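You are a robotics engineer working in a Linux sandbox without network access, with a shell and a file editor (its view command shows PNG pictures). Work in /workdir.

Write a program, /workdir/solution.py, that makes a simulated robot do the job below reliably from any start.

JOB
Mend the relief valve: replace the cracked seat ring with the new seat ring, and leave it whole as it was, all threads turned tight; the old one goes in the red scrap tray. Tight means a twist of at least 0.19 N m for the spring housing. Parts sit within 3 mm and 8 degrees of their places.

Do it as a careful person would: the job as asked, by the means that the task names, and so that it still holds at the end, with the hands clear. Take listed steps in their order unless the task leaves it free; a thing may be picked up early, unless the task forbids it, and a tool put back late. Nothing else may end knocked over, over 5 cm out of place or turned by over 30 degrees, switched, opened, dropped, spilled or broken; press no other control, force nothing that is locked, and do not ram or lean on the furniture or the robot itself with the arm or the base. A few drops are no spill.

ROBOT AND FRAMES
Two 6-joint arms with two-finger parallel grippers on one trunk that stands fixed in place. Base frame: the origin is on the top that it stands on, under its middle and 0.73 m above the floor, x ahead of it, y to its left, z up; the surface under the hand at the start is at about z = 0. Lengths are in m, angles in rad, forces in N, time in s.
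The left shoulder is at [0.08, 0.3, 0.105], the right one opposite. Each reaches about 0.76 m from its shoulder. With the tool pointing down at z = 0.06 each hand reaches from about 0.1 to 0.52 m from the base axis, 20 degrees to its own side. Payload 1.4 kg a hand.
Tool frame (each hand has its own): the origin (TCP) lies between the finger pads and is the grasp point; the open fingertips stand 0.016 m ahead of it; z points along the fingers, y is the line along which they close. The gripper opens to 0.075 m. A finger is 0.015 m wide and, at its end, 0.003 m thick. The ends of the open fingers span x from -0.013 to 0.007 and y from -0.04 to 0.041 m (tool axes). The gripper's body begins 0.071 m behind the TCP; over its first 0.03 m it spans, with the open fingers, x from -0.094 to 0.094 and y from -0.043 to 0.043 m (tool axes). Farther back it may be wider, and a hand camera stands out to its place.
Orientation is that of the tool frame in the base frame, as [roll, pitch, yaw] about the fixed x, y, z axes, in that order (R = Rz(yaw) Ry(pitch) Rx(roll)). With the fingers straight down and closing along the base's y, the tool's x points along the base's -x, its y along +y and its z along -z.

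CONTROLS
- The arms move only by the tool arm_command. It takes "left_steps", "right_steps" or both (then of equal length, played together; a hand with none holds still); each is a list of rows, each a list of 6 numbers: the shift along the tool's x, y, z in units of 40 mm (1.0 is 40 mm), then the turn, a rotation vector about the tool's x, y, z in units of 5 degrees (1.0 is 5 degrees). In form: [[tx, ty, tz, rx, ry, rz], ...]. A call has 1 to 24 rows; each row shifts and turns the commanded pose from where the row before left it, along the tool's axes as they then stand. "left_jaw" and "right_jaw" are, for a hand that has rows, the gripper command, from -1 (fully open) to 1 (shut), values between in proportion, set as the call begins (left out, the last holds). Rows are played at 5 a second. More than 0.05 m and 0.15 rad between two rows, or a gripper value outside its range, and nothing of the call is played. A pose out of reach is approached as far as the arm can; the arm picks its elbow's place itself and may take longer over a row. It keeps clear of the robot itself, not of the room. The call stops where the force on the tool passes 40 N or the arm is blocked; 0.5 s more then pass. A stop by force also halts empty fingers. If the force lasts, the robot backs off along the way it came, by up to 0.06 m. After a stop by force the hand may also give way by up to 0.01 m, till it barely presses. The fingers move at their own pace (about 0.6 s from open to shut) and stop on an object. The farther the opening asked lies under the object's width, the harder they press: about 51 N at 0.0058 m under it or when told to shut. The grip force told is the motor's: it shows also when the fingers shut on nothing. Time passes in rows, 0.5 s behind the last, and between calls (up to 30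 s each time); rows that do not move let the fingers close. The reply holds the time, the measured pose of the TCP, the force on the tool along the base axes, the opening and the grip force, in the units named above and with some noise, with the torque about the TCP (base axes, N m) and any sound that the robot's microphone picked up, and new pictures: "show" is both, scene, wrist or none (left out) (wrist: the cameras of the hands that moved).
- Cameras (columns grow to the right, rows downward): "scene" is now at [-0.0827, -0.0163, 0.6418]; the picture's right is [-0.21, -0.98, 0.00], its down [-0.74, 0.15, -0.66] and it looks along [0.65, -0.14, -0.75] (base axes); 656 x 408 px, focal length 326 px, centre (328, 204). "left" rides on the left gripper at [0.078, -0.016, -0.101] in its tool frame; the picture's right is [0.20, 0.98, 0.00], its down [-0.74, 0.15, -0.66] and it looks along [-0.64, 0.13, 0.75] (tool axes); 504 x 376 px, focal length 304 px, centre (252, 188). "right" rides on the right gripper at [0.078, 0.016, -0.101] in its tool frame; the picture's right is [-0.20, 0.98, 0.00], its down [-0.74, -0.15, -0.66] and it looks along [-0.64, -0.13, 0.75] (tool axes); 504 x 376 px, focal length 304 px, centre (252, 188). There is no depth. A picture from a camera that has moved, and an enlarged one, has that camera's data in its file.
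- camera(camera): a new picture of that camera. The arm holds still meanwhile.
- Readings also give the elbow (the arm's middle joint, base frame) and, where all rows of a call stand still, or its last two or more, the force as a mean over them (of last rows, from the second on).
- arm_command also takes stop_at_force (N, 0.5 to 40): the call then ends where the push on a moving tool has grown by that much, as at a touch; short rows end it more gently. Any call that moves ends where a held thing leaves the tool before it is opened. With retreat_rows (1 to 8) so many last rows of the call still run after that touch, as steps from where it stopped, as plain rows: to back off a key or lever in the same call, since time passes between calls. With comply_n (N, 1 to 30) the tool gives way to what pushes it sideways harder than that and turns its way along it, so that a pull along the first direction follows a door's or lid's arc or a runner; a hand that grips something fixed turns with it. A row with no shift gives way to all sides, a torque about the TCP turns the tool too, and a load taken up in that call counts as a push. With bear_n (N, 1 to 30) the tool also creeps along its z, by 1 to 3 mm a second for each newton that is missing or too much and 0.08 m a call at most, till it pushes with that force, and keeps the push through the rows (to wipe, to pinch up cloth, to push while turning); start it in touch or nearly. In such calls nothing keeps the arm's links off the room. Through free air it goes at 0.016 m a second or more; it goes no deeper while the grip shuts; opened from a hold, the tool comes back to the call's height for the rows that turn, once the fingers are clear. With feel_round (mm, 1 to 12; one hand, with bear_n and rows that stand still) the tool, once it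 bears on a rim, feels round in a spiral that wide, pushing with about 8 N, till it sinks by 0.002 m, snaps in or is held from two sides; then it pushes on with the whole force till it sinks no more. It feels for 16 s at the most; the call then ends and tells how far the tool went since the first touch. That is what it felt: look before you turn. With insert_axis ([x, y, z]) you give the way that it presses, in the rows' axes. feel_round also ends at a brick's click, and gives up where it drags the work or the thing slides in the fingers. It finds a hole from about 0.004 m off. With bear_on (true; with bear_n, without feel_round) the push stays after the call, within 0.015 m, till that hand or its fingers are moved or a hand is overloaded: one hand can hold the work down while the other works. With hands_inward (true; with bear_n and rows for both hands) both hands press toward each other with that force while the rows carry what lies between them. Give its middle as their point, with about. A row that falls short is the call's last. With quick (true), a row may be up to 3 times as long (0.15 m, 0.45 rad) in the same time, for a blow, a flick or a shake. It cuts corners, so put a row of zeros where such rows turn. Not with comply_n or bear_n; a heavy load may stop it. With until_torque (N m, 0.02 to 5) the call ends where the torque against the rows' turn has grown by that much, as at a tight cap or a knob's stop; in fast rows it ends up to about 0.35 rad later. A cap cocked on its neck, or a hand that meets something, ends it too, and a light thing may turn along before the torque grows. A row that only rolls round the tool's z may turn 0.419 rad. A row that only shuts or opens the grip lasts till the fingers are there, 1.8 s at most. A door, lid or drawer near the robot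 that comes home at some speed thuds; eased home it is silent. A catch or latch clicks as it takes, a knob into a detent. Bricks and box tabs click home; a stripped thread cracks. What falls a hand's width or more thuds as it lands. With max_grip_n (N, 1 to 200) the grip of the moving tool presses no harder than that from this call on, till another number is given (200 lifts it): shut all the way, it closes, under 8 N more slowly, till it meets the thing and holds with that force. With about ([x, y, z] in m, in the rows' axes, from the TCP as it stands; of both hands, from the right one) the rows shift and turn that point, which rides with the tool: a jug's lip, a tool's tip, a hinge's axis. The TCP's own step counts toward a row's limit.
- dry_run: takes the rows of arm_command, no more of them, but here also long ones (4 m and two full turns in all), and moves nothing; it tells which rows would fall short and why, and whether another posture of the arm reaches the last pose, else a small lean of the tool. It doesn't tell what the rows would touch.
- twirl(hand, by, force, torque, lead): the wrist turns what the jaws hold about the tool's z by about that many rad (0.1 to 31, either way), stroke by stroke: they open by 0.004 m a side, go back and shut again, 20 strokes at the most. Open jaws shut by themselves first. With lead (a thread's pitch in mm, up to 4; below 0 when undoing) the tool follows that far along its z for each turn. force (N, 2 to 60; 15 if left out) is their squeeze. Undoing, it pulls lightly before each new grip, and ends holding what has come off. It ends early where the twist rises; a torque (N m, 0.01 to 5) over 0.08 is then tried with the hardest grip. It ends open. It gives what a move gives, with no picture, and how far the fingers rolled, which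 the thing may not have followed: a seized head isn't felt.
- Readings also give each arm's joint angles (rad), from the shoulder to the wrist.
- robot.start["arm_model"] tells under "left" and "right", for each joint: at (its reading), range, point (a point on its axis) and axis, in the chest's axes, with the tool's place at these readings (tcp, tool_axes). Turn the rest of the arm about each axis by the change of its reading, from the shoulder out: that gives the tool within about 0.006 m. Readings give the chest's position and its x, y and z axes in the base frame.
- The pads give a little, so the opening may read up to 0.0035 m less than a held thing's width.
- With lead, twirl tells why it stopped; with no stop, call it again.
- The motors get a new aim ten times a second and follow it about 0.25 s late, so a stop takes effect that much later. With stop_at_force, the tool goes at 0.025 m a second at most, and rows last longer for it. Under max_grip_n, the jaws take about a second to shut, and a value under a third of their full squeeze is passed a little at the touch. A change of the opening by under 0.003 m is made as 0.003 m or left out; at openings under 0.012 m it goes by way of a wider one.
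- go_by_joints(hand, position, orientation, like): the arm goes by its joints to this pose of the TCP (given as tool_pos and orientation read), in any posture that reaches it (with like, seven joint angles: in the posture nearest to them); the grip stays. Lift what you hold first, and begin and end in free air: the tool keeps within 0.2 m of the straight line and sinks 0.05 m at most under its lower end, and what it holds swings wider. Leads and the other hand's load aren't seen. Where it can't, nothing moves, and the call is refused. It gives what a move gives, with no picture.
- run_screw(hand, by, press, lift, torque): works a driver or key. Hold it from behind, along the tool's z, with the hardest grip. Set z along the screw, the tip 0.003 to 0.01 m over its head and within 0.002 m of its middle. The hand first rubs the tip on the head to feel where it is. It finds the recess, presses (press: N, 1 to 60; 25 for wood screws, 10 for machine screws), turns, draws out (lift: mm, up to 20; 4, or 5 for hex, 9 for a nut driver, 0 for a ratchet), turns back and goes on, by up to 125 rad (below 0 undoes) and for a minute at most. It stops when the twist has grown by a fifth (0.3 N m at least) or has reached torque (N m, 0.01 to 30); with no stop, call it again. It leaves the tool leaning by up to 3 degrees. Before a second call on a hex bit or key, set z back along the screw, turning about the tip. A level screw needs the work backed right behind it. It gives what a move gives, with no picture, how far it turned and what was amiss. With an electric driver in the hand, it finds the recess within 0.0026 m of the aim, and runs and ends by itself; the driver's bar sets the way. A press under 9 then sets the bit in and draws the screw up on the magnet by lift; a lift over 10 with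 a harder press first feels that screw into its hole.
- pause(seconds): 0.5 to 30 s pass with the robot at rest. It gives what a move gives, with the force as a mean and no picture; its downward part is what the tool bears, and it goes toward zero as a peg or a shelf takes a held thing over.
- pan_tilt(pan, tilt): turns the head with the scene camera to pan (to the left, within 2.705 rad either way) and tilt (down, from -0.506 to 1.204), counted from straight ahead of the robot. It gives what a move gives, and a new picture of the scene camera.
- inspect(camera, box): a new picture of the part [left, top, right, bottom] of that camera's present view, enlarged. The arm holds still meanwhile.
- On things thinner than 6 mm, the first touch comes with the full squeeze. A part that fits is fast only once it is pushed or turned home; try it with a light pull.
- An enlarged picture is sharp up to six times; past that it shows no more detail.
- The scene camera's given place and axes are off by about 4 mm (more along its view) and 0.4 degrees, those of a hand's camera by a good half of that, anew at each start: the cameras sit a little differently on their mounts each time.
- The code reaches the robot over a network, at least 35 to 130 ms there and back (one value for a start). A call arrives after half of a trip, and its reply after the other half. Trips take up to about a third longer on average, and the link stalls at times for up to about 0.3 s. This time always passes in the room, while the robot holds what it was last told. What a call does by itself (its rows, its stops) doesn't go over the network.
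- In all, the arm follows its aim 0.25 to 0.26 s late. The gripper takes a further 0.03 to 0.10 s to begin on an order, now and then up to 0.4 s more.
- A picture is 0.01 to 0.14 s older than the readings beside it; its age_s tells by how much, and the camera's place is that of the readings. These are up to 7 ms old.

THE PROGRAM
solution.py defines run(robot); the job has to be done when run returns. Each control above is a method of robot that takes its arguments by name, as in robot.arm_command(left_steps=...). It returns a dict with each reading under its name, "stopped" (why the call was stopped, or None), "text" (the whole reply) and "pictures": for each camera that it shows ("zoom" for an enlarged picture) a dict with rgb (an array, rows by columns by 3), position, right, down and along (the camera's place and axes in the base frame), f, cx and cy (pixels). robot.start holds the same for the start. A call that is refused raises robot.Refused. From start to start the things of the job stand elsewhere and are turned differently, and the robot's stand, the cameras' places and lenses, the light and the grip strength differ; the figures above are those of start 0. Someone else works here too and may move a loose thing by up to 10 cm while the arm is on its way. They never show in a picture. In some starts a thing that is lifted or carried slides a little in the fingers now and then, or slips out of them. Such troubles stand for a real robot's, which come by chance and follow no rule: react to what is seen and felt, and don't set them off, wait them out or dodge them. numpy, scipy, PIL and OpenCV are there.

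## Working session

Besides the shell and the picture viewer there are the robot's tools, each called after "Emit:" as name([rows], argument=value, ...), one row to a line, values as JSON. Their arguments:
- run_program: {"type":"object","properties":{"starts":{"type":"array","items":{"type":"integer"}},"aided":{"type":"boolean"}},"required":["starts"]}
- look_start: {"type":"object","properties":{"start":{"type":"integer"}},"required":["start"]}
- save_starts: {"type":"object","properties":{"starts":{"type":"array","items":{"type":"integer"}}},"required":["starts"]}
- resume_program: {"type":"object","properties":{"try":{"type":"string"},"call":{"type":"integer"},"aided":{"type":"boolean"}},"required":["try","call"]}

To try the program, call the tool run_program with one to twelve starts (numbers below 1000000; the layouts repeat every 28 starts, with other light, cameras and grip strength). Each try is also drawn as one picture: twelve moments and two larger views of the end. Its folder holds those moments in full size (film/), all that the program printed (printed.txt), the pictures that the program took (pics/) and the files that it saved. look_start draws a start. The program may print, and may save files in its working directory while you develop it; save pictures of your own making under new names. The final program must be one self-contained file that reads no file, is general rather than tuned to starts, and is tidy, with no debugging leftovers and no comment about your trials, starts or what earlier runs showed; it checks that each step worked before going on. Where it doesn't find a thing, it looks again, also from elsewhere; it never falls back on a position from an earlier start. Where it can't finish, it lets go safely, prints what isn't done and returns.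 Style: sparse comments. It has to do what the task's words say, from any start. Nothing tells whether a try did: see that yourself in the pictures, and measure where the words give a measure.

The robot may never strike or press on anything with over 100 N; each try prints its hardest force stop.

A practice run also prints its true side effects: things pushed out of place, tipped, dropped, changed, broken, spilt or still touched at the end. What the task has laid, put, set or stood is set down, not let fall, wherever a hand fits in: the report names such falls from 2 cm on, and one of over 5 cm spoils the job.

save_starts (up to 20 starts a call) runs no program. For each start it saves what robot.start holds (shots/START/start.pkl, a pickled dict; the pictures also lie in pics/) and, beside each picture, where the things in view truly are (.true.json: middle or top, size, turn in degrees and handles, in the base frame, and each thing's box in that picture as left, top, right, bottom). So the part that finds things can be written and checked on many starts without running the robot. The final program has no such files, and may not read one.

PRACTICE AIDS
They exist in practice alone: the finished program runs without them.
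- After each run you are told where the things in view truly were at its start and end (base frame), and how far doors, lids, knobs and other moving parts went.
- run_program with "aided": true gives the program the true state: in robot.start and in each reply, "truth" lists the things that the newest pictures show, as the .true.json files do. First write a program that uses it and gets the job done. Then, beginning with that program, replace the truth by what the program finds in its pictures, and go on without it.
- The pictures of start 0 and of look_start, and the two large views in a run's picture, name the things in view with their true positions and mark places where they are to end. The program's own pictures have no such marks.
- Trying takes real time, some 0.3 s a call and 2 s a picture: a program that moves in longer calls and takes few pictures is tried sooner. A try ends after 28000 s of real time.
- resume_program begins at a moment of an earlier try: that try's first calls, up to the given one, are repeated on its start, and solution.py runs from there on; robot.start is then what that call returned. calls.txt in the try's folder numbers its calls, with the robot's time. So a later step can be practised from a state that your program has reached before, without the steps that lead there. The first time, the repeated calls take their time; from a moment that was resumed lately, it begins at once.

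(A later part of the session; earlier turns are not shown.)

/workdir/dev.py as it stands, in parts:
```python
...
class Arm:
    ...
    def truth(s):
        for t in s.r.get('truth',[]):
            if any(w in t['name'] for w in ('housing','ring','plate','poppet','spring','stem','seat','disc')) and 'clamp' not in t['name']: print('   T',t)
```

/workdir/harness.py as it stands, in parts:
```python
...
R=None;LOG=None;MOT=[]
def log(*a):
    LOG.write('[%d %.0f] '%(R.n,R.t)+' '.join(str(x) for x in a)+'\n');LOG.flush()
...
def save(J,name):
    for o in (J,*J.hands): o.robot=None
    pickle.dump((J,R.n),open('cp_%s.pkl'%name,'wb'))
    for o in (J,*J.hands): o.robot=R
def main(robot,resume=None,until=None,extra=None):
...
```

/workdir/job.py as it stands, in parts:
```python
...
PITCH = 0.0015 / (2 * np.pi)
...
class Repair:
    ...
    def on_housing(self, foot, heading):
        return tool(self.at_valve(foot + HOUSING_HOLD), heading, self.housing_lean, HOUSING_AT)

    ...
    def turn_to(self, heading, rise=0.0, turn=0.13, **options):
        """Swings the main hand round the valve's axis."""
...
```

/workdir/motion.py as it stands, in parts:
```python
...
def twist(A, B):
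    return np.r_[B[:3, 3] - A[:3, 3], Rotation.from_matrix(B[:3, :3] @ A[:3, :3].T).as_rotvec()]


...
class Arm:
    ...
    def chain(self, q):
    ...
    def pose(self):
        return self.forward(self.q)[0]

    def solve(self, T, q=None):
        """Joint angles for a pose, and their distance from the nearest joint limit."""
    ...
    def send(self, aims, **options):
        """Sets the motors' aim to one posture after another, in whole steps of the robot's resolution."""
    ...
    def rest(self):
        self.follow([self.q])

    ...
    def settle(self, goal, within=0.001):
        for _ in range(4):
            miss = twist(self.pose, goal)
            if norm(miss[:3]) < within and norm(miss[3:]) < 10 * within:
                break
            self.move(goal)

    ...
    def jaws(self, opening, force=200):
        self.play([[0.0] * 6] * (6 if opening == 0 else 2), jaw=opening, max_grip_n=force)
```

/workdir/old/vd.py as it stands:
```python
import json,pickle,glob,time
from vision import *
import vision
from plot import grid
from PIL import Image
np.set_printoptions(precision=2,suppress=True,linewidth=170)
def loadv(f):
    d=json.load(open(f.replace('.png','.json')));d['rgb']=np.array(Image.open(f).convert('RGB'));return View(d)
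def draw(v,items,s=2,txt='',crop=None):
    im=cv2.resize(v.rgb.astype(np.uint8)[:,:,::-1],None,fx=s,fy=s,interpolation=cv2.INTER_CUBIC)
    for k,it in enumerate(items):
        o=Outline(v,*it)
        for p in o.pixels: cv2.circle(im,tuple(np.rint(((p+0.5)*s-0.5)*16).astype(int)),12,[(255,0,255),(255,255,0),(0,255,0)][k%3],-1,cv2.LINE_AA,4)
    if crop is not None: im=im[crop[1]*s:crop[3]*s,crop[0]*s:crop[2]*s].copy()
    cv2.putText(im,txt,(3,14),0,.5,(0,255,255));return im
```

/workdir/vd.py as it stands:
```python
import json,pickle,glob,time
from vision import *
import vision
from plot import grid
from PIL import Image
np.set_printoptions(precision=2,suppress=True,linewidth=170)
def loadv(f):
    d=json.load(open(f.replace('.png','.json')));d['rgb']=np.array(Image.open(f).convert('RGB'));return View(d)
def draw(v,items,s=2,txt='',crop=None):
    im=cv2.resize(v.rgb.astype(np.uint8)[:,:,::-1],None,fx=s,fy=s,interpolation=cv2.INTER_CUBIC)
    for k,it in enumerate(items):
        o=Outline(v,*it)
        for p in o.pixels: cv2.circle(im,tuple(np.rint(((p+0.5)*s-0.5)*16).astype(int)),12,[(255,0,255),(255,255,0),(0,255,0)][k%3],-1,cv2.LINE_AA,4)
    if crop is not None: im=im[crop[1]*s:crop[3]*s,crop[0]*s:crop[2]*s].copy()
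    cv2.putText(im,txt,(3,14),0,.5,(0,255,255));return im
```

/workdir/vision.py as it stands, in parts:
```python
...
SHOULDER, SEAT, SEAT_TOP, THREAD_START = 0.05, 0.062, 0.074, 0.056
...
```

```bash
cd /workdir; cat job.py
```

```text
from vision import *

HOUSING_AT, HOUSING_HOLD = (-0.002, 0, 0), 0.08
TIPS_AT, DISC_AT = (0, 0, 0.012), (-0.002, 0, 0.0056)
PITCH = 0.0015 / (2 * np.pi)
CLEAR = 0.19
HOUSING_WEIGHT, STACK_WEIGHT = 3.0, 1.0


def hand_spheres(hand, T, opening):
    half = opening / 2
    fingers = [[x, side * (half + y), z, r] for side in (-1, 1) for x, y, z, r in (
        (0, 0.0015, 0.011, 0.004), (-0.003, 0.004, 0, 0.008), (-0.009, 0.008, -0.022, 0.016), (-0.012, 0.013, -0.05, 0.026))]
    spheres = np.array(fingers + [[0, 0, -0.105, 0.043], [-0.06, 0, -0.105, 0.036], [0, 0, -0.17, 0.045],
                                  [*hand.camera[:3, 3], 0.025]])
    return apply(T, spheres[:, :3]), spheres[:, 3]


class Repair:
    def __init__(self, robot):
        self.robot = robot
        self.hands = [Hand(robot, "left"), Hand(robot, "right")]
        self.valve_top, self.parked, self.ring = 0.15, None, None

    # Seeing the table

    def scene(self, points=None):
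        return take(self.robot, "scene", self.lens, points)

    def find_valve(self):
        for pan, tilt in ((0.1, 0.95), (0.5, 0.9), (-0.4, 0.9), (0.1, 0.6)):
            self.lens = View(self.robot.pan_tilt(pan=pan, tilt=tilt)["pictures"]["scene"])
            for spot in Bench(self.lens).housings(SHOULDER):
                spot = raised(spot, -SHOULDER)
                view = self.scene(around(spot, 0.095, 0, 0.13))
                pose, support, _ = max((fit([view], CLOSED, nudged(spot, [0, 0, 0, 0, 0, yaw]), loose([0.006, 0.006, 0], 0, 0.25))
                                        for yaw in np.arange(4) * np.pi / 4), key=lambda found: found[1])
                if support > 0.7:
                    self.valve = pose
                    self.main, self.helper = sorted(self.hands, key=lambda hand: norm(hand.base - pose[:2, 3]))
                    return
        raise Trouble("the valve is not in sight")

    def survey(self, ring=None):
        self.bench = bench = Bench(self.scene())
        free = bench.flat(bench.mat, 0) > 0.5
        for lying in ([] if ring is None else [ring, frame(bench.view.hit(bench.view.project(ring[:3, 3] + 0.012 * UP), 0))]):
            free |= norm(Bench.PLACES - lying[:2, 3], axis=-1) < 0.018
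        free &= (np.abs((Bench.PLACES - self.valve[:2, 3]) @ self.valve[:2, :2]) > [0.045, 0.06]).any(-1)
        free = cv2.morphologyEx(free.astype(np.uint8), cv2.MORPH_CLOSE, np.ones((3, 3)))
        sheets = cv2.morphologyEx((bench.flat(bench.pale, 0) > 0.5).astype(np.uint8), cv2.MORPH_OPEN, np.ones((14, 14)))
        ahead = Bench.PLACES[..., 0] > self.valve[0, 3] + 0.05
        self.gaps = [(distance_transform_edt(free) * Bench.CELL, 0.04),
                     (distance_transform_edt(~(ahead & (sheets > 0))) * Bench.CELL, 0.2)]

    def room(self, hand, T, opening=0.075, skip=()):
        """Least distance between the hand at a pose and anything else."""
        centres, radii = hand_spheres(hand, T, opening)
        cells = np.clip((centres[:, :2] - Bench.CORNER) / Bench.CELL, 0, np.array(Bench.PLACES.shape[:2]) - 1).astype(int)
        columns = [(gap[cells[:, 0], cells[:, 1]], top) for gap, top in self.gaps]
        posts = [(other.base, 0.075, 0.3) for other in self.hands] + [(np.zeros(2), 0.05, 0.6)]
        if "valve" not in skip:
            posts.append((self.valve[:2, 3], 0.024, self.valve_top))
        if self.parked is not None and "housing" not in skip:
            posts.append((self.parked[:2, 3], 0.024, 0.095))
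        columns += [(np.maximum(norm(centres[:, :2] - at, axis=1) - radius, 0), top) for at, radius, top in posts]
        other = self.hands[hand is self.hands[0]]
        beside, sizes = hand_spheres(other, other.pose, other.opening)
        return min(*((np.hypot(gap, np.maximum(centres[:, 2] - top, 0)) - radii).min() for gap, top in columns),
                   (norm(centres[:, None] - beside, axis=-1) - sizes - radii[:, None]).min() - 0.02)

    def choose(self, hand, point, lean, poses, leans=(0,), turn=0.0, **room):
        """The best heading and lean for a set of poses at a point, and its merit (below 0: none will do)."""
        best = (-np.inf,)
        for change in leans:
            for swing in np.linspace(-1.6, 1.6, 17):
                heading = hand.bearing(point) + swing
                cost = 0.25 * abs(swing - turn) + abs(change)
                if 3 - cost < best[0]:
                    continue
                merit = min(min(hand.solve(T)[1] / 0.05, self.room(hand, T, **room) / 0.008, 3) for T in poses(heading, lean + change))
                best = max(best, (merit - cost, merit, heading, lean + change))
        return best[2], best[3], best[1]

    # Moving about

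    def travel(self, hand, goal, height=CLEAR, **options):
        high = [hand.reachable(raised(T, height - T[2, 3])) for T in (hand.pose, goal) if T[2, 3] < height - 0.01]
        self.check(hand.move(*high, goal, **options), hand)

    def check(self, done, hand):
        if not done:
            raise Trouble(f"the {hand.name} arm was stopped: {hand.reply['stopped']}")

    def stand_by(self, hand, lean=0.45, height=CLEAR):
        outward = np.sign(hand.base[1])
        bearing = outward * max(outward * hand.bearing(self.valve[:3, 3]) + 0.95, 0)
        place = [*(hand.base + 0.3 * np.array([np.cos(bearing), np.sin(bearing)])), height]
        self.travel(hand, tool(place, bearing, lean), height)

    def at_valve(self, z):
        return self.valve[:3, 3] + z * UP

    def prepare(self):
        for hand in self.hands:
            if not hand.find_fingers():
                self.stand_by(hand, 0.2)
                hand.find_fingers()
            self.stand_by(hand)
        self.survey()
        self.ring = self.find_ring()
        for hand, turns in ((self.helper, (0.0, 0.4)), (self.main, (-0.7, 0.7, 0.0))):
            self.calibrate(hand, CLOSED, turns)
            if hand is self.helper:
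                self.stand_by(hand)

    def calibrate(self, hand, shape, turns):
        def poses(heading, lean):
            return [tool(self.at_valve(0.02), heading, lean, (-0.05, 0, 0.19))]
        seen = 0
        for turn in (*turns, -0.4, 1.0):
            heading, lean, _ = self.choose(hand, self.at_valve(0), 0.35, poses, (0, -0.2, 0.2, 0.35), turn)
            self.travel(hand, poses(heading, lean)[0], 0.17)
            seen += hand.sight(hand.look(around(self.valve, 0.085, 0, 0.1)), shape, self.valve)
            if seen == len(turns):
                return
        if not seen:
            raise Trouble(f"the {hand.name} camera does not find the valve")

    def grip(self, hand, width, force):
        hand.jaws(0, force)
        if abs(hand.opening - width) > 0.0035:
            raise Trouble(f"the {hand.name} hand holds {hand.opening * 1000:.0f} mm, not {width * 1000:.0f} mm")

    def touch_down(self, hand, goal):
        """Lowers the hand from just over the goal till what it holds is borne."""
        for depth in (0.007, 0.013):
            self.check(hand.move(raised(goal, -depth), step=0.004), hand)
            print("touch", twist(goal, hand.pose) * 1000)
            if hand.pose[2, 3] > goal[2, 3] - depth + 0.0035:
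                break
        hand.load = 0
        hand.rest()

    def see_held(self, hand, shape, view=None, shift=0.002, tilt=0.04):
        """Finds how the part lies between the fingers."""
        pose = hand.pose @ hand.held
        view = view or hand.look(around(pose, 0.03, -0.008, shape.solids[-1][2] + 0.005))
        spread = np.kron(np.eye(2), hand.pose[:3, :3]) @ np.diag([shift, 0.0005, shift, 0.008, tilt, 0.008])
        seen, support, _ = fit([view], shape, pose, spread, hand.fingers())
        if support > 0.5:
            hand.held = inv(hand.pose) @ seen
        print("held", hand.held[:3, 3] * 1000, "axis", hand.held[:3, 2])
        return support > 0.5

    # The spring housing

    def on_housing(self, foot, heading):
        return tool(self.at_valve(foot + HOUSING_HOLD), heading, self.housing_lean, HOUSING_AT)

    def plan_strokes(self):
        hand = self.main

        def poses(heading, lean):
            return [tool(self.at_valve(z + HOUSING_HOLD), heading, lean, HOUSING_AT) for z in (SHOULDER, 0.15)]
        self.lift_heading, self.housing_lean, _ = self.choose(hand, self.at_valve(0), 0.45, poses, (0, 0.1, 0.2), skip=["valve"])
        self.sweep = []
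        for way in (-1, 1):
            heading, q = self.lift_heading, None
            for _ in range(32):
                T = self.on_housing(THREAD_START, heading + way * 0.05)
                q, margin = hand.solve(T, q)
                if margin < 0.09 or self.room(hand, T, skip=["valve"]) < 0.01:
                    break
                heading += way * 0.05
            self.sweep.append(heading)

    def turn_to(self, heading, rise=0.0, turn=0.13, **options):
        """Swings the main hand round the valve's axis."""
        n = int(abs(heading - self.heading) / turn) + 1
        goals = [self.on_housing(self.foot + rise * s, self.heading + (heading - self.heading) * s) for s in np.arange(1, n + 1) / n]
        done = self.main.move(*goals, turn=1.0, **options)
        axis = self.main.pose[:3, 1]
        self.heading = heading + (np.arctan2(-axis[0], axis[1]) - heading + np.pi) % (2 * np.pi) - np.pi
        self.foot += rise
        return done

    def reach_housing(self, heading):
        hand, self.heading = self.main, heading
        goal = self.on_housing(self.foot, heading)
        self.travel(hand, goal @ frame([0, 0, -0.05]), 0.17, jaw=0.075)
        shape = BODY.topped(HOUSING, self.foot)
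        hand.sight(hand.look(around(self.valve, 0.08, 0, 0.14)), shape, self.valve)
        self.check(hand.move(goal), hand)

    def unscrew(self):
        hand, self.foot, angle = self.main, SHOULDER, 4.25 * 2 * np.pi
        self.plan_strokes()
        low, high = self.sweep
        self.reach_housing(self.lift_heading)
        for _ in range(5):
            strokes = int(np.ceil((angle - (self.lift_heading - low)) / (high - low)))
            for end in [high] * strokes + [self.lift_heading]:
                hand.jaws(0.075)
                self.check(self.turn_to(low), hand)
                hand.settle(self.on_housing(self.foot, low), 0.002)
                self.grip(hand, 0.044, 35)
                rise = min(PITCH * (end - low), THREAD_START - self.foot)
                self.check(self.turn_to(end, rise), hand)
            hand.jaws(0.075)
            hand.settle(self.on_housing(self.foot, self.lift_heading))
            self.grip(hand, 0.044, 35)
            hand.held, hand.load = inv(hand.pose) @ frame(self.at_valve(self.foot)), HOUSING_WEIGHT
            self.see_held(hand, HOUSING, tilt=0.005)
            before = hand.pose
            hand.move(raised(before, 0.009), step=0.003)
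            print("pull", twist(before, hand.pose) * 1000)
            if hand.pose[2, 3] - before[2, 3] > 0.004:
                return
            hand.load = 0
            hand.move(before)
            angle = np.pi
        raise Trouble("the spring housing does not come off")

    def carry(self, hand, part, **options):
        """The tool pose that sets the held part upright on a point, at the present heading."""
        now = hand.pose @ hand.held
        lean = np.cross(now[:3, 2], UP)
        return frame(part, rot(lean) @ now[:3, :3]) @ inv(hand.held)

    def free_spot(self, hand, lean, poses, keep_off, **room):
        places = Bench.PLACES[::5, ::5].reshape(-1, 2)
        gap = np.minimum(self.gaps[0][0][::5, ::5].ravel(), 0.07)
        for at, distance in keep_off:
            gap = np.minimum(gap, norm(places - at[:2], axis=1) - distance + 0.07)
        reach = norm(places - hand.base, axis=1)
        score = gap - 0.1 * norm(places - self.valve[:2, 3], axis=1) - np.abs(reach - np.clip(reach, 0.27, 0.42))
        best = (-np.inf,)
        for _ in range(6):
            i = score.argmax()
            spot = np.r_[places[i], 0]
            heading, _, merit = self.choose(hand, spot, lean, lambda h, l: poses(spot, h, l), **room)
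            best = max(best, (score[i] + 0.015 * merit, heading, *spot))
            score = np.where(norm(places - places[i], axis=1) < 0.04, -np.inf, score)
        return np.array(best[2:]), best[1]

    def park_housing(self):
        hand = self.main
        for foot in (0.085, 0.115, 0.148):
            self.check(hand.move(self.carry(hand, self.at_valve(foot)), step=0.008), hand)
        self.valve_top = 0.14
        keep_off = [(self.at_valve(0), 0.14)]
        for other in self.hands:
            toward = other.base - self.valve[:2, 3]
            keep_off.append((self.valve[:2, 3] + 0.13 * toward / norm(toward), 0.085))
        if self.ring is not None:
            keep_off.append((self.ring[:3, 3], 0.12))

        def poses(spot, heading, lean):
            return [tool(spot + (HOUSING_HOLD + z) * UP, heading, lean, HOUSING_AT) for z in (0, 0.13)]
        spot, heading = self.free_spot(hand, self.housing_lean, poses, keep_off)
        print("park", spot, heading - hand.bearing(spot))
        goal, above = poses(spot, heading, self.housing_lean)
        self.check(hand.move(raised(above, 0.012), raised(goal, 0.015)), hand)
        self.see_held(hand, HOUSING)
        self.touch_down(hand, self.carry(hand, spot))
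        self.parked, self.parked_heading = frame(apply(hand.pose, hand.held[:3, 3]) * [1, 1, 0]), heading
        hand.jaws(0.075)
        self.check(hand.move(goal @ frame([0, 0, -0.05])), hand)
        pose, support, _ = fit([hand.look(around(self.parked, 0.04, 0, 0.1))], HOUSING, self.parked, loose(0.003), hand.fingers())
        print("parked", support, twist(self.parked, pose) * 1000)
        self.parked = frame(pose[:3, 3] * [1, 1, 0])
        self.stand_by(hand)

    # The inner parts

    def sight_boss(self, hand, blockers=()):
        view = hand.look(around(self.valve, 0.05, 0.01, 0.085))
        hand.sight(view, BOSS, self.valve, blockers)
        return view

    def take_from_valve(self, hand, shape, z, hold, at, width, lean, blockers):
        point = self.at_valve(z + hold)

        def poses(heading, lean):
            T = tool(point, heading, lean, at)
            return [T, raised(T, 0.035), T @ frame([0, 0, -0.05])]
        heading, lean, merit = self.choose(hand, point, lean, poses, (0, 0.15, -0.15), opening=0.05, skip=["valve"])
        print("take", heading - hand.bearing(point), lean, merit)
        goal, _, before = poses(heading, lean)
        self.travel(hand, before, 0.17, jaw=0.05)
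        self.sight_boss(hand, blockers)
        self.check(hand.move(raised(goal, 0.004)), hand)
        self.sight_boss(hand, blockers)
        hand.move(goal)
        hand.inch(at, point, 0.0006)
        hand.rest()
        self.grip(hand, width, 18)
        view = self.sight_boss(hand, blockers)
        hand.held = inv(hand.pose) @ frame(self.at_valve(z))
        self.see_held(hand, shape, shift=0.0005, tilt=0.01)

    def lift_stack(self):
        hand = self.helper
        self.survey()
        blockers = [shape_blocker(OLD_RING.topped(STACK, 0.012), frame(self.at_valve(SEAT)))]
        self.take_from_valve(hand, STACK, SEAT_TOP, 0.0032, DISC_AT, 0.027, 0.6, blockers)
        self.stack_pose, hand.load = hand.pose, STACK_WEIGHT
        self.check(hand.move(raised(hand.pose, 0.014), step=0.005), hand)
        self.valve_top = SEAT_TOP
        print("lifted", hand.opening, hand.reply[hand.name + "_grip_force"])
        self.see_held(hand, STACK, shift=0.003, tilt=0.1)
        if hand.opening < 0.026:
            raise Trouble("slipped")
        self.stand_by(hand, 0.6, 0.14)

    def scrap_old_ring(self):
        hand = self.main
        self.survey()
        tray = self.bench.tray()
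        self.take_from_valve(hand, OLD_RING, SEAT, 0.008, TIPS_AT, 0.0245, 0.3, [shape_blocker(OLD_RING, frame(self.at_valve(SEAT)))])
        self.check(hand.move(raised(hand.pose, 0.025), step=0.006), hand)
        self.valve_top = SEAT

        def poses(heading, lean):
            return [tool(tray[:3, 3] + z * UP, heading, lean, TIPS_AT) for z in (0.055, 0.08)]
        heading, lean, merit = self.choose(hand, tray[:3, 3], 0.3, poses, (0, 0.15, 0.3), opening=0.04)
        print("tray", tray[:3, 3], heading - hand.bearing(tray[:3, 3]), lean, merit)
        self.travel(hand, poses(heading, lean)[1], 0.135)
        seen = Bench(hand.look()).tray()
        print("tray seen", None if seen is None else twist(tray, seen) * 1000)
        goal = tool(tray[:3, 3] + 0.012 * UP, heading, lean, TIPS_AT)
        self.check(hand.move(raised(goal, 0.012)), hand)
        self.touch_down(hand, goal)
        hand.jaws(0.04)
        self.check(hand.move(raised(goal, 0.05)), hand)
        self.stand_by(hand, height=0.135)

    def pick_new_ring(self):
        hand = self.main
        ring = self.find_ring()
        self.survey(ring)

        def poses(heading, lean):
            T = tool(ring[:3, 3] + 0.0075 * UP, heading, lean, TIPS_AT)
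            return [T, T @ frame([0, 0, -0.025]), T @ frame([0, 0, -0.07])]
        heading, lean, merit = self.choose(hand, ring[:3, 3], 0.3, poses, (0, 0.15, -0.15, 0.3), opening=0.042)
        print("pick", ring[:3, 3], heading - hand.bearing(ring[:3, 3]), lean, merit)
        self.travel(hand, poses(heading, lean)[2], 0.135, jaw=0.042)
        for stage, doubt in ((1, 0.004), (0, 0.0015)):
            view = hand.look(around(ring, 0.02 + 3 * doubt, 0, 0.012))
            ring, support, _ = fit([view], NEW_RING, ring, loose([doubt, doubt, 0.0015]), hand.fingers())
            self.check(hand.move(poses(heading, lean)[stage], step=0.01), hand)
        hand.inch(TIPS_AT, ring[:3, 3] + 0.0075 * UP, 0.0006)
        ring, support, _ = fit([hand.look(around(ring, 0.025, 0, 0.012))], NEW_RING, ring, loose(0.001), hand.fingers())
        hand.held = inv(hand.pose) @ ring
        hand.held[1, 3] = 0
        self.grip(hand, 0.0245, 18)
        self.check(hand.move(raised(hand.pose, 0.02), step=0.01), hand)
        self.see_held(hand, NEW_RING, tilt=0.02)

    def seat(self, hand, shape, z, gap, blockers=()):
        """Sets the held part on the valve's axis, with its foot at z."""
        for attempt in range(3):
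            self.check(hand.move(self.carry(hand, self.at_valve(z + gap)), step=0.006), hand)
            for _ in range(4):
                self.sight_boss(hand, [*blockers, shape_blocker(shape, hand.pose @ hand.held)])
                self.see_held(hand, shape, shift=0.001, tilt=0.02)
                at = hand.held[:3, 3]
                slope = hand.point_slopes(at)[:, 1]
                target = self.at_valve(z) + gap * slope / slope[2]
                print("miss", (apply(hand.pose, at) - target) * 1000)
                if norm((apply(hand.pose, at) - target)[:2]) < 0.0008:
                    break
                hand.inch(at, target, 0.0005)
            self.check(hand.sink(at, apply(hand.pose, at)[2] - z + 0.005), hand)
            print("sunk", (apply(hand.pose, at) - self.at_valve(z)) * 1000)
            self.sight_boss(hand, [*blockers, shape_blocker(shape, hand.pose @ hand.held)])
            self.see_held(hand, shape, shift=0.001, tilt=0.02)
            miss = apply(hand.pose, hand.held[:3, 3]) - self.at_valve(z)
            print("seated", miss * 1000)
            if miss[2] < 0.002:
                hand.load = 0
                hand.rest()
                hand.jaws(0.05)
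                return
        raise Trouble("does not seat")

    def seat_new_ring(self):
        hand = self.main
        lean = np.arccos(-hand.held[2, 2])
        point = self.at_valve(SEAT + 0.03)
        heading, _, merit = self.choose(hand, point, lean, lambda h, l: [tool(point + z * UP, h, l, TIPS_AT) for z in (0, -0.02)],
                                        opening=0.05, skip=["valve"])
        print("place", heading - hand.bearing(point), lean, merit)
        self.travel(hand, tool(point, heading, lean, TIPS_AT), 0.135)
        self.sight_boss(hand, [shape_blocker(NEW_RING, hand.pose @ hand.held)])
        self.seat(hand, NEW_RING, SEAT, 0.008)
        self.check(hand.move(hand.pose @ frame([0, 0, -0.04]), step=0.01), hand)
        blockers = [shape_blocker(NEW_RING, frame(self.at_valve(SEAT)))]
        view = self.sight_boss(hand, blockers)
        pose, support, _ = fit([view], NEW_RING, frame(self.at_valve(SEAT)), loose(0.002, 0.05), hand.fingers())
        self.valve_top = SEAT_TOP
        self.stand_by(hand, height=0.135)

    def return_stack(self):
        hand = self.helper
        self.travel(hand, raised(self.stack_pose, 0.03), 0.14)
        blockers = [shape_blocker(NEW_RING, frame(self.at_valve(SEAT)))]
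        self.see_held(hand, STACK)
        self.sight_boss(hand, [*blockers, shape_blocker(STACK, hand.pose @ hand.held)])
        self.seat(hand, STACK, SEAT_TOP, 0.009, blockers)
        self.check(hand.move(hand.pose @ frame([0, 0, -0.06]), step=0.01), hand)
        view = self.sight_boss(hand, blockers)
        pose, support, _ = fit([view], STACK, frame(self.at_valve(SEAT_TOP)), loose(0.002, 0.05), hand.fingers())
        self.valve_top = 0.14
        self.stand_by(hand)

    def pick_housing(self):
        hand = self.main
        self.survey()

        def poses(heading, lean):
            T = tool(self.parked[:3, 3] + HOUSING_HOLD * UP, heading, lean, HOUSING_AT)
            return [T, T @ frame([0, 0, -0.05]), raised(T, 0.13)]
        heading, lean, merit = self.choose(hand, self.parked[:3, 3], self.housing_lean, poses, skip=["housing"])
        self.travel(hand, poses(heading, lean)[1], 0.17, jaw=0.075)
        for doubt in (0.004, 0.002):
            view = hand.look(around(self.parked, 0.03 + 3 * doubt, 0, 0.1))
            self.parked, support, _ = fit([view], HOUSING, self.parked, loose([doubt, doubt, 0.002]), hand.fingers())
            self.check(hand.move(poses(heading, lean)[0]), hand)
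        hand.settle(poses(heading, lean)[0], 0.0015)
        self.grip(hand, 0.044, 35)
        hand.held, hand.load = inv(hand.pose) @ self.parked, HOUSING_WEIGHT
        hand.held[1, 3] = 0
        self.parked = None
        self.check(hand.move(raised(hand.pose, 0.015), step=0.008), hand)
        self.see_held(hand, HOUSING)

    def watch_housing(self):
        hand, watcher = self.main, self.helper
        pose = hand.pose @ hand.held
        view = watcher.look(np.vstack([around(self.valve, 0.06, 0, 0.06), around(pose, 0.03, 0, 0.07)]))
        inner = shape_blocker(NEW_RING.topped(STACK, 0.012), frame(self.at_valve(SEAT)))
        watcher.sight(view, BOSS, self.valve, [inner, shape_blocker(HOUSING, pose)])
        seen, support, _ = fit([view], HOUSING, pose, loose(0.002, 0.012), hand.fingers() + watcher.fingers())
        if support > 0.55:
            hand.held = inv(hand.pose) @ seen
        print("housing at", (seen[:3, 3] - self.at_valve(0)) * 1000, seen[:2, 2] * 1000)

    def return_housing(self):
        hand, watcher = self.main, self.helper
        above = self.on_housing(0.16, self.lift_heading)
        self.travel(hand, above, above[2, 3])
        self.see_held(hand, HOUSING)
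        self.check(hand.move(self.carry(hand, self.at_valve(0.15))), hand)

        def poses(heading, lean):
            return [tool(self.at_valve(0.08), heading, lean, (-0.1, 0, 0.11))]
        heading, lean, merit = self.choose(watcher, self.at_valve(0), 0.4, poses, (0, 0.15, -0.15))
        print("watch", heading - watcher.bearing(self.at_valve(0)), lean, merit)
        self.travel(watcher, poses(heading, lean)[0], 0.17, jaw=0.075)
        self.watch_housing()
        for foot, below in ((0.142, 0.12), (0.094, 0.073), (0.068, THREAD_START - 0.006)):
            self.check(hand.move(self.carry(hand, self.at_valve(foot)), step=0.005), hand)
            for _ in range(4):
                self.watch_housing()
                at = hand.held[:3, 3]
                slope = hand.point_slopes(at)[:, 1]
                target = self.at_valve(foot) + slope / slope[2] * [1, 1, 0] * (foot - below) / 2
                if norm((apply(hand.pose, at) - target)[:2]) < 0.001:
                    break
                hand.inch(at, target, 0.0006)
            self.check(hand.sink(at, apply(hand.pose, at)[2] - below), hand)
            self.watch_housing()
        hand.load = 0
        hand.rest()
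        hand.jaws(0.075)
        self.watch_housing()
        self.stand_by(watcher)
        self.heading, self.foot = self.lift_heading, THREAD_START

    def find_ring(self, shape=NEW_RING):
        bench = Bench(self.scene())
        for spot in bench.rings(bench.pale if shape is NEW_RING else bench.brown):
            pose, support, _ = fit([self.scene(around(spot, 0.03, 0, 0.012))], shape, spot, loose([0.003, 0.003, 0]))
            if support > 0.7:
                return pose

    STEPS = ("find_valve", "prepare", "unscrew", "park_housing", "lift_stack", "scrap_old_ring", "pick_new_ring",
             "seat_new_ring", "return_stack", "pick_housing", "return_housing")
```

```bash
cd /workdir; cat harness.py; cat brief.sh; cat ov.py; ls runs | tail -20
```

```text
import sys,pickle,os,time,json,traceback,builtins
import numpy as np,cv2
import motion,vision,job
from vd import draw
np.set_printoptions(precision=2,suppress=True,linewidth=170)
class Proxy:
    def __init__(s,robot,start=None):
        s._r=robot;s.n=0;s.start=start or robot.start;s.Refused=robot.Refused;s.t=0;s.truth={}
    def __getattr__(s,k):
        f=getattr(s._r,k)
        def g(**kw):
            r=f(**kw);s.n+=1;s.t=r.get('time',s.t);s.last=r
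            for t in r.get('truth',[]) or []: s.truth[t['name']]=t
            if r.get('stopped'): log('  STOP',k,r['stopped'])
            for l in r['text'].split('\n'):
                if 'sound' in l.lower() or 'heard' in l.lower(): log('  SOUND',l[:200])
            return r
        return g
R=None;LOG=None;MOT=[]
def log(*a):
    LOG.write('[%d %.0f] '%(R.n,R.t)+' '.join(str(x) for x in a)+'\n');LOG.flush()
def instrument():
    fit0=vision.fit;cnt=[0]
    def fit(views,shape,pose,spread,blockers=()):
        out=fit0(views,shape,pose,spread,blockers)
        who=sys._getframe(1).f_code.co_name
        if who=='sight': who=sys._getframe(2).f_code.co_name+'.s'
        d=motion.twist(pose,out[0])*1e3;cnt[0]+=1
        log('  fit%03d'%cnt[0],who,'sup %.2f'%out[1],d.round(1))
        try: cv2.imwrite('ov/%03d.jpg'%cnt[0],draw(views[0],[(shape,out[0],blockers)],2,'%d %s %.2f'%(cnt[0],who,out[1])))
        except Exception as e: log('draw',e)
        pickle.dump(([(v.pose,v.f,v.centre) for v in views],pose,spread,out[0],R.n),open('ov/%03d.pkl'%cnt[0],'wb'))
        return out
    vision.fit=job.fit=fit
    play0=motion.Arm.play
    def play(s,rows,jaw=None,**o):
        q0=s.q.copy()
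        ok=play0(s,rows,jaw,**o)
        r=s.reply;h=s.name;f=sys._getframe(1);kind=f.f_code.co_name
        if kind=='send': f=sys._getframe(2);kind=f.f_code.co_name
        qa=s.q.copy()
        for _ in range(4):
            T,Jm=s.chain(qa);qa=qa+np.linalg.solve(Jm,motion.twist(T,s.aim))
        MOT.append(dict(h=h,n=R.n,q0=q0,aims=[qa],q=s.q.copy(),free=(None if kind=='jaws' else kind=='follow'),op=s.opening,grip=r[h+'_grip_force'],F=r[h+'_ft_force'],M=r[h+'_moment'],pose=s.pose,want=f.f_locals.get('q',s.q) if kind=='follow' else s.q))
        return ok
    motion.Arm.play=play
    job.print=log;vision.print=log
def save(J,name):
    for o in (J,*J.hands): o.robot=None
    pickle.dump((J,R.n),open('cp_%s.pkl'%name,'wb'))
    for o in (J,*J.hands): o.robot=R
def main(robot,resume=None,until=None,extra=None):
    global R,LOG
    os.makedirs('ov',exist_ok=True);LOG=open('log.txt','w');R=Proxy(robot);instrument()
    steps=list(job.Repair.STEPS)
    if resume:
        d,name=resume;J,R.n=pickle.load(open('/workdir/runs/%s/cp_%s.pkl'%(d,name),'rb'))
        for o in (J,*J.hands): o.robot=R
        steps=steps[steps.index(name)+1:]
    else: J=job.Repair(R)
    try:
        for st in steps:
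            if until=='': break
            log('==',st);getattr(J,st)();save(J,st)
            if st==until: break
        if extra: extra(J,R,log)
    except Exception: log(traceback.format_exc());print(traceback.format_exc()[-600:])
    for h in J.hands: log(h.name,'offsets',h.offsets*1e3,'shift',h.shift*1e3)
    log('end');pickle.dump(MOT,open('mot.pkl','wb'))
#!/bin/bash
# brief.sh run from-step
for d in runs/$1*; do echo "## $d"; sed -n "/== ${2:-find_valve}/,\$p" $d/log.txt | grep -av '^  File\|^    \|offsets\|\.s sup 0\.[789]\|] held\|Traceback\|^$' | cut -c1-140; done
import sys,glob,cv2,numpy as np
from plot import grid
def cell(f,w=500,h=380):
    im=cv2.imread(f);s=min(w/im.shape[1],h/im.shape[0]);im=cv2.resize(im,None,fx=s,fy=s,interpolation=cv2.INTER_AREA)
    o=np.zeros((h,w,3),np.uint8);o[:im.shape[0],:im.shape[1]]=im[:h,:w];cv2.putText(o,f.split('/')[1]+' '+f.split('/')[-1],(3,h-6),0,.45,(0,255,255));return o
fs=[]
for a in sys.argv[1:]:
    if ':' in a:
        d,ns=a.split(':');d=glob.glob('runs/'+d+'*')[0] if not glob.glob('runs/'+d) else 'runs/'+d
        for n in ns.split(','):
            lo,*hi=map(int,n.split('-'));fs+=[f for k in range(lo,(hi or [lo])[0]+1) for f in glob.glob('%s/ov/%03d.jpg'%(d,k))]
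    else: fs.append(a)
c=2 if len(fs)<=4 else 3 if len(fs)<=9 else 4
grid([cell(f,*{2:(900,680),3:(640,480),4:(480,365)}[c]) for f in fs],c,'tmp/m.png')
022_start2
023_start0
023_start1
023_start2
023_start6
024_start1
025_start1
026_start0
027_start0
028_start0
028_start2
028_start3
028_start4
029_start0
029_start1
029_start2
029_start5
030_start1
030_start2
030_start5
```

```bash
cd /workdir; ./brief.sh 030_start5 pick_housing; ls runs/030_start5; tail -30 runs/030_start5/calls.txt | cut -c1-220; cat solution.py; cat mot.py
```

```text
## runs/030_start5
[185 299] == pick_housing
[188 304]   fit054 pick_housing sup 0.90 [-1.   0.7 -0.6  0.   0.   0. ]
[190 305]   fit055 pick_housing sup 0.82 [ 0.9  0.  -0.4  0.   0.   0. ]
[194 310]   fit056 see_held sup 0.83 [-0.6  0.5 -0.4 -6.1  5.  -0. ]
[194 310] == return_housing
[196 313]   fit057 see_held sup 0.92 [ -0.4   0.3   1.8  11.8 -13.7  -0. ]
[197 314] watch 0.0 0.55 3
[199 317]   fit059 watch_housing sup 0.93 [-0.2 -0.6 -2.  -6.   6.2 -0. ]
[199 317] housing at [ -1.14  -1.7  149.92] [7.35 9.11]
[201 319]   fit061 watch_housing sup 0.98 [ 0.3 -0.3  2.  -0.3  2.  -0. ]
[201 319] housing at [ -1.55  -1.17 141.01] [13.64 10.06]
[203 321]   fit063 watch_housing sup 0.99 [-0.3  0.4  0.4  0.3 -2.   0. ]
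[203 321] housing at [ -1.23  -1.48 120.32] [50.12 53.81]
[205 323]   fit065 watch_housing sup 0.92 [-0.6 -0.  -1.1 -3.5  1.1 -0. ]
[205 323] housing at [-0.98 -0.51 89.91] [10.58 11.09]
[210 327]   fit067 watch_housing sup 0.91 [ 0.  -0.4  0.2 -1.8  1.4  0. ]
[210 327] housing at [ 0.36 -0.22 93.31] [-0.37  5.64]
[212 329]   fit069 watch_housing sup 0.93 [-0.4  0.7  0.4  0.7 -2.3  0. ]
[212 329] housing at [-1.52 -1.41 73.96] [34.64 45.8 ]
[214 330]   fit071 watch_housing sup 0.94 [-0.5  0.  -0.6 -2.7 -1.2 -0. ]
[214 330] housing at [-1.59 -0.59 65.75] [1.74 8.53]
[225 339]   fit073 watch_housing sup 0.95 [ 0.6  0.4  0.3  0.2 -1.9  0. ]
[225 339] housing at [ 0.93  1.35 67.63] [-9.98  3.23]
[227 341]   fit075 watch_housing sup 0.93 [  1.3   1.3   0.6  20.8 -21.2  -0. ]
[227 341] housing at [-0.04 -0.36 55.59] [-2.76 11.93]
[230 344]   fit077 watch_housing sup 0.94 [ 0.5  0.1 -0.1  3.6 -2.5  0. ]
[230 344] housing at [ 0.2  -0.36 55.63] [-7.74 10.68]
[231 347] end
calls.txt
cp_find_valve.pkl
cp_lift_stack.pkl
cp_park_housing.pkl
cp_pick_housing.pkl
cp_pick_new_ring.pkl
cp_prepare.pkl
cp_return_housing.pkl
cp_return_stack.pkl
cp_scrap_old_ring.pkl
cp_seat_new_ring.pkl
cp_unscrew.pkl
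film
film.png
log.txt
mot.pkl
ov
pics
printed.txt
solution.py
202 321.1 s arm_command
203 321.2 s inspect
204 323.4 s arm_command
205 323.4 s inspect
206 324.6 s arm_command
207 325.4 s arm_command
208 326.1 s arm_command
209 326.9 s arm_command
210 327.0 s inspect
211 329.1 s arm_command
212 329.2 s inspect
213 330.5 s arm_command
214 330.6 s inspect
215 331.7 s arm_command
216 332.4 s arm_command
217 333.3 s arm_command
218 334.1 s arm_command
219 334.9 s arm_command
220 335.8 s arm_command
221 336.6 s arm_command
222 337.4 s arm_command
223 338.2 s arm_command
224 339.0 s arm_command
225 339.1 s inspect
226 341.0 s arm_command
227 341.1 s inspect
228 342.1 s arm_command
229 343.5 s arm_command
230 343.6 s inspect
231 347.4 s arm_command
import sys
sys.path.insert(0,'/workdir')
import harness
def run(robot): harness.main(robot)
import sys,pickle,glob
from vd import *
np.set_printoptions(precision=1,suppress=True,linewidth=200,formatter={'float':lambda x:'%5.1f'%x})
d=glob.glob('runs/'+sys.argv[1]+'*')[0];lo,hi=(int(x) for x in sys.argv[2:4])
J,_=pickle.load(open(sorted(glob.glob(d+'/cp_*.pkl'))[0] if glob.glob(d+'/cp_*.pkl') else glob.glob('runs/019*/cp_prepare.pkl')[0],'rb'))
for m in pickle.load(open(d+'/mot.pkl','rb')):
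    if not lo<=m['n']<=hi: continue
    h=J.hands[m['h']=='right']
    if m['free'] is None: print(m['n'],m['h'][0],'jaw %.1f'%(m['op']*1e3),'moved',twist(h.chain(m['q0'])[0],h.chain(m['q'])[0])*1e3,'F',m['F'],'Mz',m['M'][2]);continue
    print(m['n'],m['h'][0],'F' if m['free'] else 'c','%4.0f'%(np.abs(m['q']-m['q0']).max()*1e3),'qerr',(m['q']-m['want'])*1e3,'xyz',twist(h.chain(m['want'])[0],h.chain(m['q'])[0])[:3]*1e3,'lead',(m['aims'][-1]-m['q'])*1e3,'Fz',m['F'][2],'Mz',m['M'][2],'op %.1f'%(m['op']*1e3),m.get('grip'))
```

```bash
cd /workdir; cat > solution.py <<'EOF'
import sys
sys.path.insert(0,'/workdir')
import harness,numpy as np
from job import *
def extra(J,R,log):
    hand=J.main;low,high=J.sweep
    log('sweep',low,high,J.lift_heading)
    def tr():
        R.camera(camera='scene')
        t=[v for k,v in R.truth.items() if 'housing' in k][0]
        return np.array(t['centre'])*1e3,t.get('yaw'),t.get('tilt')
    log(tr(),list(R.truth))
    def state(tag):
        r=hand.reply
        log(tag,'head %.3f'%J.heading,'M',r[hand.name+'_moment'],'F',r[hand.name+'_ft_force'],'lag',twist(hand.chain(hand.q)[0],hand.aim)*1e3,'op %.1f'%(hand.opening*1e3),r[hand.name+'_grip_force'])
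    left=4*2*np.pi
    for k in range(11):
        hand.jaws(0.075)
        J.turn_to(high);hand.settle(J.on_housing(J.foot,high),0.002)
        hand.jaws(0,8);state('grip')
        rise=max(-PITCH*(high-low),SHOULDER-J.foot)
        ok=J.turn_to(low,rise,until_torque=0.2);state('turned %s'%ok)
        log(k,'foot %.1f'%(J.foot*1e3),tr())
        if not ok and k>6: break
def run(robot): harness.main(robot,resume=('030_start5','return_housing'),until='',extra=extra)
EOF
```

```text
(no output)
```

Emit:
resume_program(try="030_start5", call=231, aided=true)

```text
start 5: the program ran to its end; ended at 515 s after 52 calls; force stops 0; side effects: rf bonnet is still touched; picture: runs/031_start5/film.png
truly, at the start (base frame, m): new seat ring middle [0.251, -0.111, 0.006], turned 75.0 degrees; spring housing middle [0.33, -0.02, 0.097], turned -90.0 degrees; scrap top [0.317, -0.221, 0.004], turned -87.0 degrees; small parts board middle [0.34, 0.2, 0.015], turned -90.0 degrees; red scrap tray middle [0.317, -0.221, 0.018], turned -87.0 degrees; hex key set middle [0.54, 0.4, 0.014], turned -80.0 degrees; spring clamp middle [0.369, 0.5, 0.012], turned -20.0 degrees; ear defenders middle [0.42, -0.51, 0.041], turned -78.0 degrees; relief valve leaflet middle [0.549, 0.003, 0.133], turned -89.0 degrees
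truly, at the end (base frame, m): spring housing middle [0.33, -0.02, 0.097], turned 42.0 degrees; cracked seat ring middle [0.315, -0.224, 0.01], turned -120.0 degrees; scrap top [0.317, -0.221, 0.004], turned -87.0 degrees; relief valve leaflet middle [0.549, 0.003, 0.133], turned -89.0 degrees; small parts board middle [0.34, 0.2, 0.015], turned -90.0 degrees; red scrap tray middle [0.317, -0.221, 0.018], turned -87.0 degrees; spring clamp middle [0.369, 0.5, 0.012], turned -20.0 degrees; hex key set middle [0.54, 0.4, 0.014], turned -80.0 degrees
```

```bash
cd /workdir; cat runs/031_start5/log.txt | cut -c1-220; cat runs/031_start5/printed.txt | head
```

```text
[231 0] sweep -0.5164103039228087 2.0835896960771922 0.7835896960771914
[232 0] (array([330., -20., 103.]), 30.0, 0) ['spring housing', 'cracked seat ring', 'scrap', 'relief valve leaflet', 'small parts board', 'red scrap tray', 'spring clamp', 'hex key set']
[235 355] grip head 2.081 M [0.04, -0.08, 0.02] F [-3.0, -1.2, 0.1] lag [ 0.53  0.51 -1.25  1.6   7.54 -2.38] op 44.9 5.6
[236 363] turned True head -0.515 M [0.16, 0.05, 0.07] F [-2.7, -6.4, 0.6] lag [-1.44  1.72 -0.92 -8.96  3.91 -2.41] op 44.9 6.1
[237 363] 0 foot 55.4 (array([330., -20., 102.]), -118.0, 0)
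[240 372] grip head 2.080 M [-0.08, -0.06, 0.01] F [0.3, 1.1, 0.7] lag [ 0.37  1.04 -1.17  5.34 11.16 -1.  ] op 44.9 5.9
[241 380] turned True head -0.513 M [0.03, 0.07, 0.09] F [-1.1, -4.2, 0.5] lag [ -1.22   1.45  -1.05 -11.92   6.78  -4.37] op 44.9 5.4
[242 380] 1 foot 54.8 (array([330., -20., 101.]), 96.0, 0)
[246 391] grip head 2.085 M [-0.11, 0.12, -0.01] F [1.3, 0.3, -0.1] lag [  2.34   3.24   6.1   22.97 -14.69  -3.79] op 44.6 5.7
[247 398] turned True head -0.513 M [0.07, 0.05, 0.1] F [-2.7, -6.5, -0.5] lag [-1.96  1.96 -1.45 -7.61  6.26 -4.48] op 43.5 4.9
[248 398] 2 foot 54.1 (array([330., -20., 101.]), -44.0, 0)
[251 408] grip head 2.081 M [-0.09, -0.08, 0.05] F [-2.1, -0.7, 1.0] lag [ 0.58  0.38 -0.38  5.61  7.19  2.66] op 43.7 8.0
[252 416] turned True head -0.516 M [0.04, 0.07, 0.12] F [-3.9, -9.6, 0.5] lag [-1.42  1.83 -0.51 -5.05  1.77 -1.2 ] op 43.5 7.8
[253 416] 3 foot 53.5 (array([330., -20., 100.]), 166.0, 0)
[256 426] grip head 2.082 M [-0.11, 0.01, 0.01] F [-1.3, 0.1, 0.0] lag [ 0.34  0.89 -0.73  4.09 12.14  2.86] op 43.7 9.1
[257 433] turned True head -0.517 M [0.22, 0.01, 0.13] F [2.0, 0.8, 0.1] lag [ -1.47   1.4   -1.16 -10.32   2.51  -0.66] op 43.5 8.8
[258 433] 4 foot 52.9 (array([330., -20., 100.]), 16.0, 0)
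[261 443] grip head 2.082 M [0.04, -0.1, 0.01] F [-3.3, -2.6, -0.9] lag [ 0.8   0.44 -1.24  1.06 12.07 -0.17] op 43.7 8.3
[262 449] turned True head -0.512 M [0.11, 0.09, 0.02] F [0.5, -0.9, 0.3] lag [-1.83  1.73 -1.49 -9.65  3.94 -6.  ] op 43.5 7.8
[263 449] 5 foot 52.3 (array([330., -20.,  99.]), -134.0, 0)
[266 459] grip head 2.083 M [-0.03, -0.18, 0.01] F [-2.8, -0.1, -0.1] lag [ 0.19  0.68 -1.48  6.12 14.91  2.67] op 43.7 8.8
[267 465] turned True head -0.515 M [0.04, 0.11, 0.08] F [-3.0, -7.6, -0.2] lag [-1.69  1.67 -1.56 -7.96  7.36 -3.32] op 43.5 8.4
[268 465] 6 foot 51.7 (array([330., -20.,  98.]), 76.0, 0)
[271 475] grip head 2.083 M [-0.06, -0.16, -0.02] F [-0.7, -0.8, -0.6] lag [ 0.4   0.88 -1.12  4.24 13.91  1.77] op 43.7 8.6
[272 483] turned True head -0.510 M [0.06, 0.1, 0.06] F [-1.8, -4.5, -0.7] lag [ -1.34   1.51  -1.19 -10.05   4.69  -7.83] op 43.5 7.5
[273 483] 7 foot 51.0 (array([330., -20.,  98.]), -74.0, 0)
[276 492] grip head 2.085 M [0.05, -0.14, -0.01] F [-3.5, -2.1, -0.1] lag [ 0.46  1.04 -0.48  2.53 13.43 -3.22] op 43.7 7.8
[277 499] turned True head -0.516 M [0.1, 0.1, 0.15] F [-2.8, -6.0, 0.3] lag [-1.09  1.61 -0.57 -6.72  2.5  -1.27] op 43.5 7.8
[278 499] 8 foot 50.4 (array([330., -20.,  97.]), 136.0, 0)
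[281 509] grip head 2.085 M [-0.01, -0.21, 0.02] F [-3.1, -1.6, 0.3] lag [ 0.41  1.   -1.05  4.98 12.71 -0.68] op 43.7 8.7
[282 515]   STOP arm_command stopped in row 14 (right hand): the torque grew by the amount asked; the commanded pose is now the measured one
[282 515] turned False head 0.470 M [0.08, 0.08, -0.14] F [2.2, 1.8, 0.8] lag [0. 0. 0. 0. 0. 0.] op 43.5 8.1
[283 515] 9 foot 50.0 (array([330., -20.,  97.]), 42.0, 0)
[283 515] left offsets [  4.65   5.41   0.4  -26.08  14.73 -43.49] shift [-1.59 -4.28 -0.59]
[283 515] right offsets [ -5.62  -1.43   0.16 -56.14 -21.25 -40.01] shift [-7.27 -6.51  0.19]
[283 515] end
```

```bash
cd /workdir; cat > solution.py <<'EOF'
import sys
sys.path.insert(0,'/workdir')
import harness,numpy as np
from job import *
def extra(J,R,log):
    hand=J.main;low,high=J.sweep
    def tr():
        R.camera(camera='scene')
        t=[v for k,v in R.truth.items() if 'housing' in k][0]
        return np.array(t['centre'])*1e3,t.get('yaw'),t.get('tilt')
    def state(tag):
        r=hand.reply
        log(tag,'head %.3f'%J.heading,'M',r[hand.name+'_moment'],'lag',twist(hand.chain(hand.q)[0],hand.aim)*1e3,'op %.1f'%(hand.opening*1e3),r[hand.name+'_grip_force'])
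    for k in range(11):
        hand.jaws(0.075)
        J.turn_to(high);hand.settle(J.on_housing(J.foot,high),0.002)
        hand.jaws(0,8)
        rise=max(-PITCH*(high-low),SHOULDER-J.foot)
        ok=J.turn_to(low,rise,until_torque=0.2);state('turned %s'%ok)
        if not ok: break
    log(tr())
    hand.jaws(0.075);J.turn_to(J.lift_heading+0.5);hand.settle(J.on_housing(J.foot,J.lift_heading+0.5),0.001);hand.rest()
    hand.jaws(0,35);state('grip');log(tr())
    harness.save(J,'snug')
    h0=J.lift_heading+0.5
    q=hand.q
    for k in range(1,16):
        T=J.on_housing(J.foot,h0-0.015*k)
        q,_=hand.solve(T,q)
        hand.send([q])
        axis=hand.pose[:3,1];J.heading=np.arctan2(-axis[0],axis[1])
        state('k%d aim %.3f'%(k,h0-0.015*k));log(tr())
        if abs(hand.reply[hand.name+'_moment'][2])>1.2: break
def run(robot): harness.main(robot,resume=('030_start5','return_housing'),until='',extra=extra)
EOF
```

```text
(no output)
```

Emit:
resume_program(try="030_start5", call=231, aided=true)

```text
start 5: the program ran to its end; ended at 532 s after 81 calls; force stops 0; side effects: rf bonnet is still touched; picture: runs/032_start5/film.png
truly, at the start (base frame, m): new seat ring middle [0.251, -0.111, 0.006], turned 75.0 degrees; spring housing middle [0.33, -0.02, 0.097], turned -90.0 degrees; scrap top [0.317, -0.221, 0.004], turned -87.0 degrees; small parts board middle [0.34, 0.2, 0.015], turned -90.0 degrees; red scrap tray middle [0.317, -0.221, 0.018], turned -87.0 degrees; hex key set middle [0.54, 0.4, 0.014], turned -80.0 degrees; spring clamp middle [0.369, 0.5, 0.012], turned -20.0 degrees; ear defenders middle [0.42, -0.51, 0.041], turned -78.0 degrees; relief valve leaflet middle [0.549, 0.003, 0.133], turned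 -89.0 degrees
truly, at the end (base frame, m): spring housing middle [0.33, -0.02, 0.097], turned 30.0 degrees; cracked seat ring middle [0.315, -0.224, 0.01], turned -120.0 degrees; scrap top [0.317, -0.221, 0.004], turned -87.0 degrees; relief valve leaflet middle [0.549, 0.003, 0.133], turned -89.0 degrees; small parts board middle [0.34, 0.2, 0.015], turned -90.0 degrees; red scrap tray middle [0.317, -0.221, 0.018], turned -87.0 degrees; spring clamp middle [0.369, 0.5, 0.012], turned -20.0 degrees; hex key set middle [0.54, 0.4, 0.014], turned -80.0 degrees; air silencer middle [0.35, 0.705, 0.044], turned -90.0 degrees; wheel valve middle [0.261, 0.713, 0.045], turned -98.0 degrees
```

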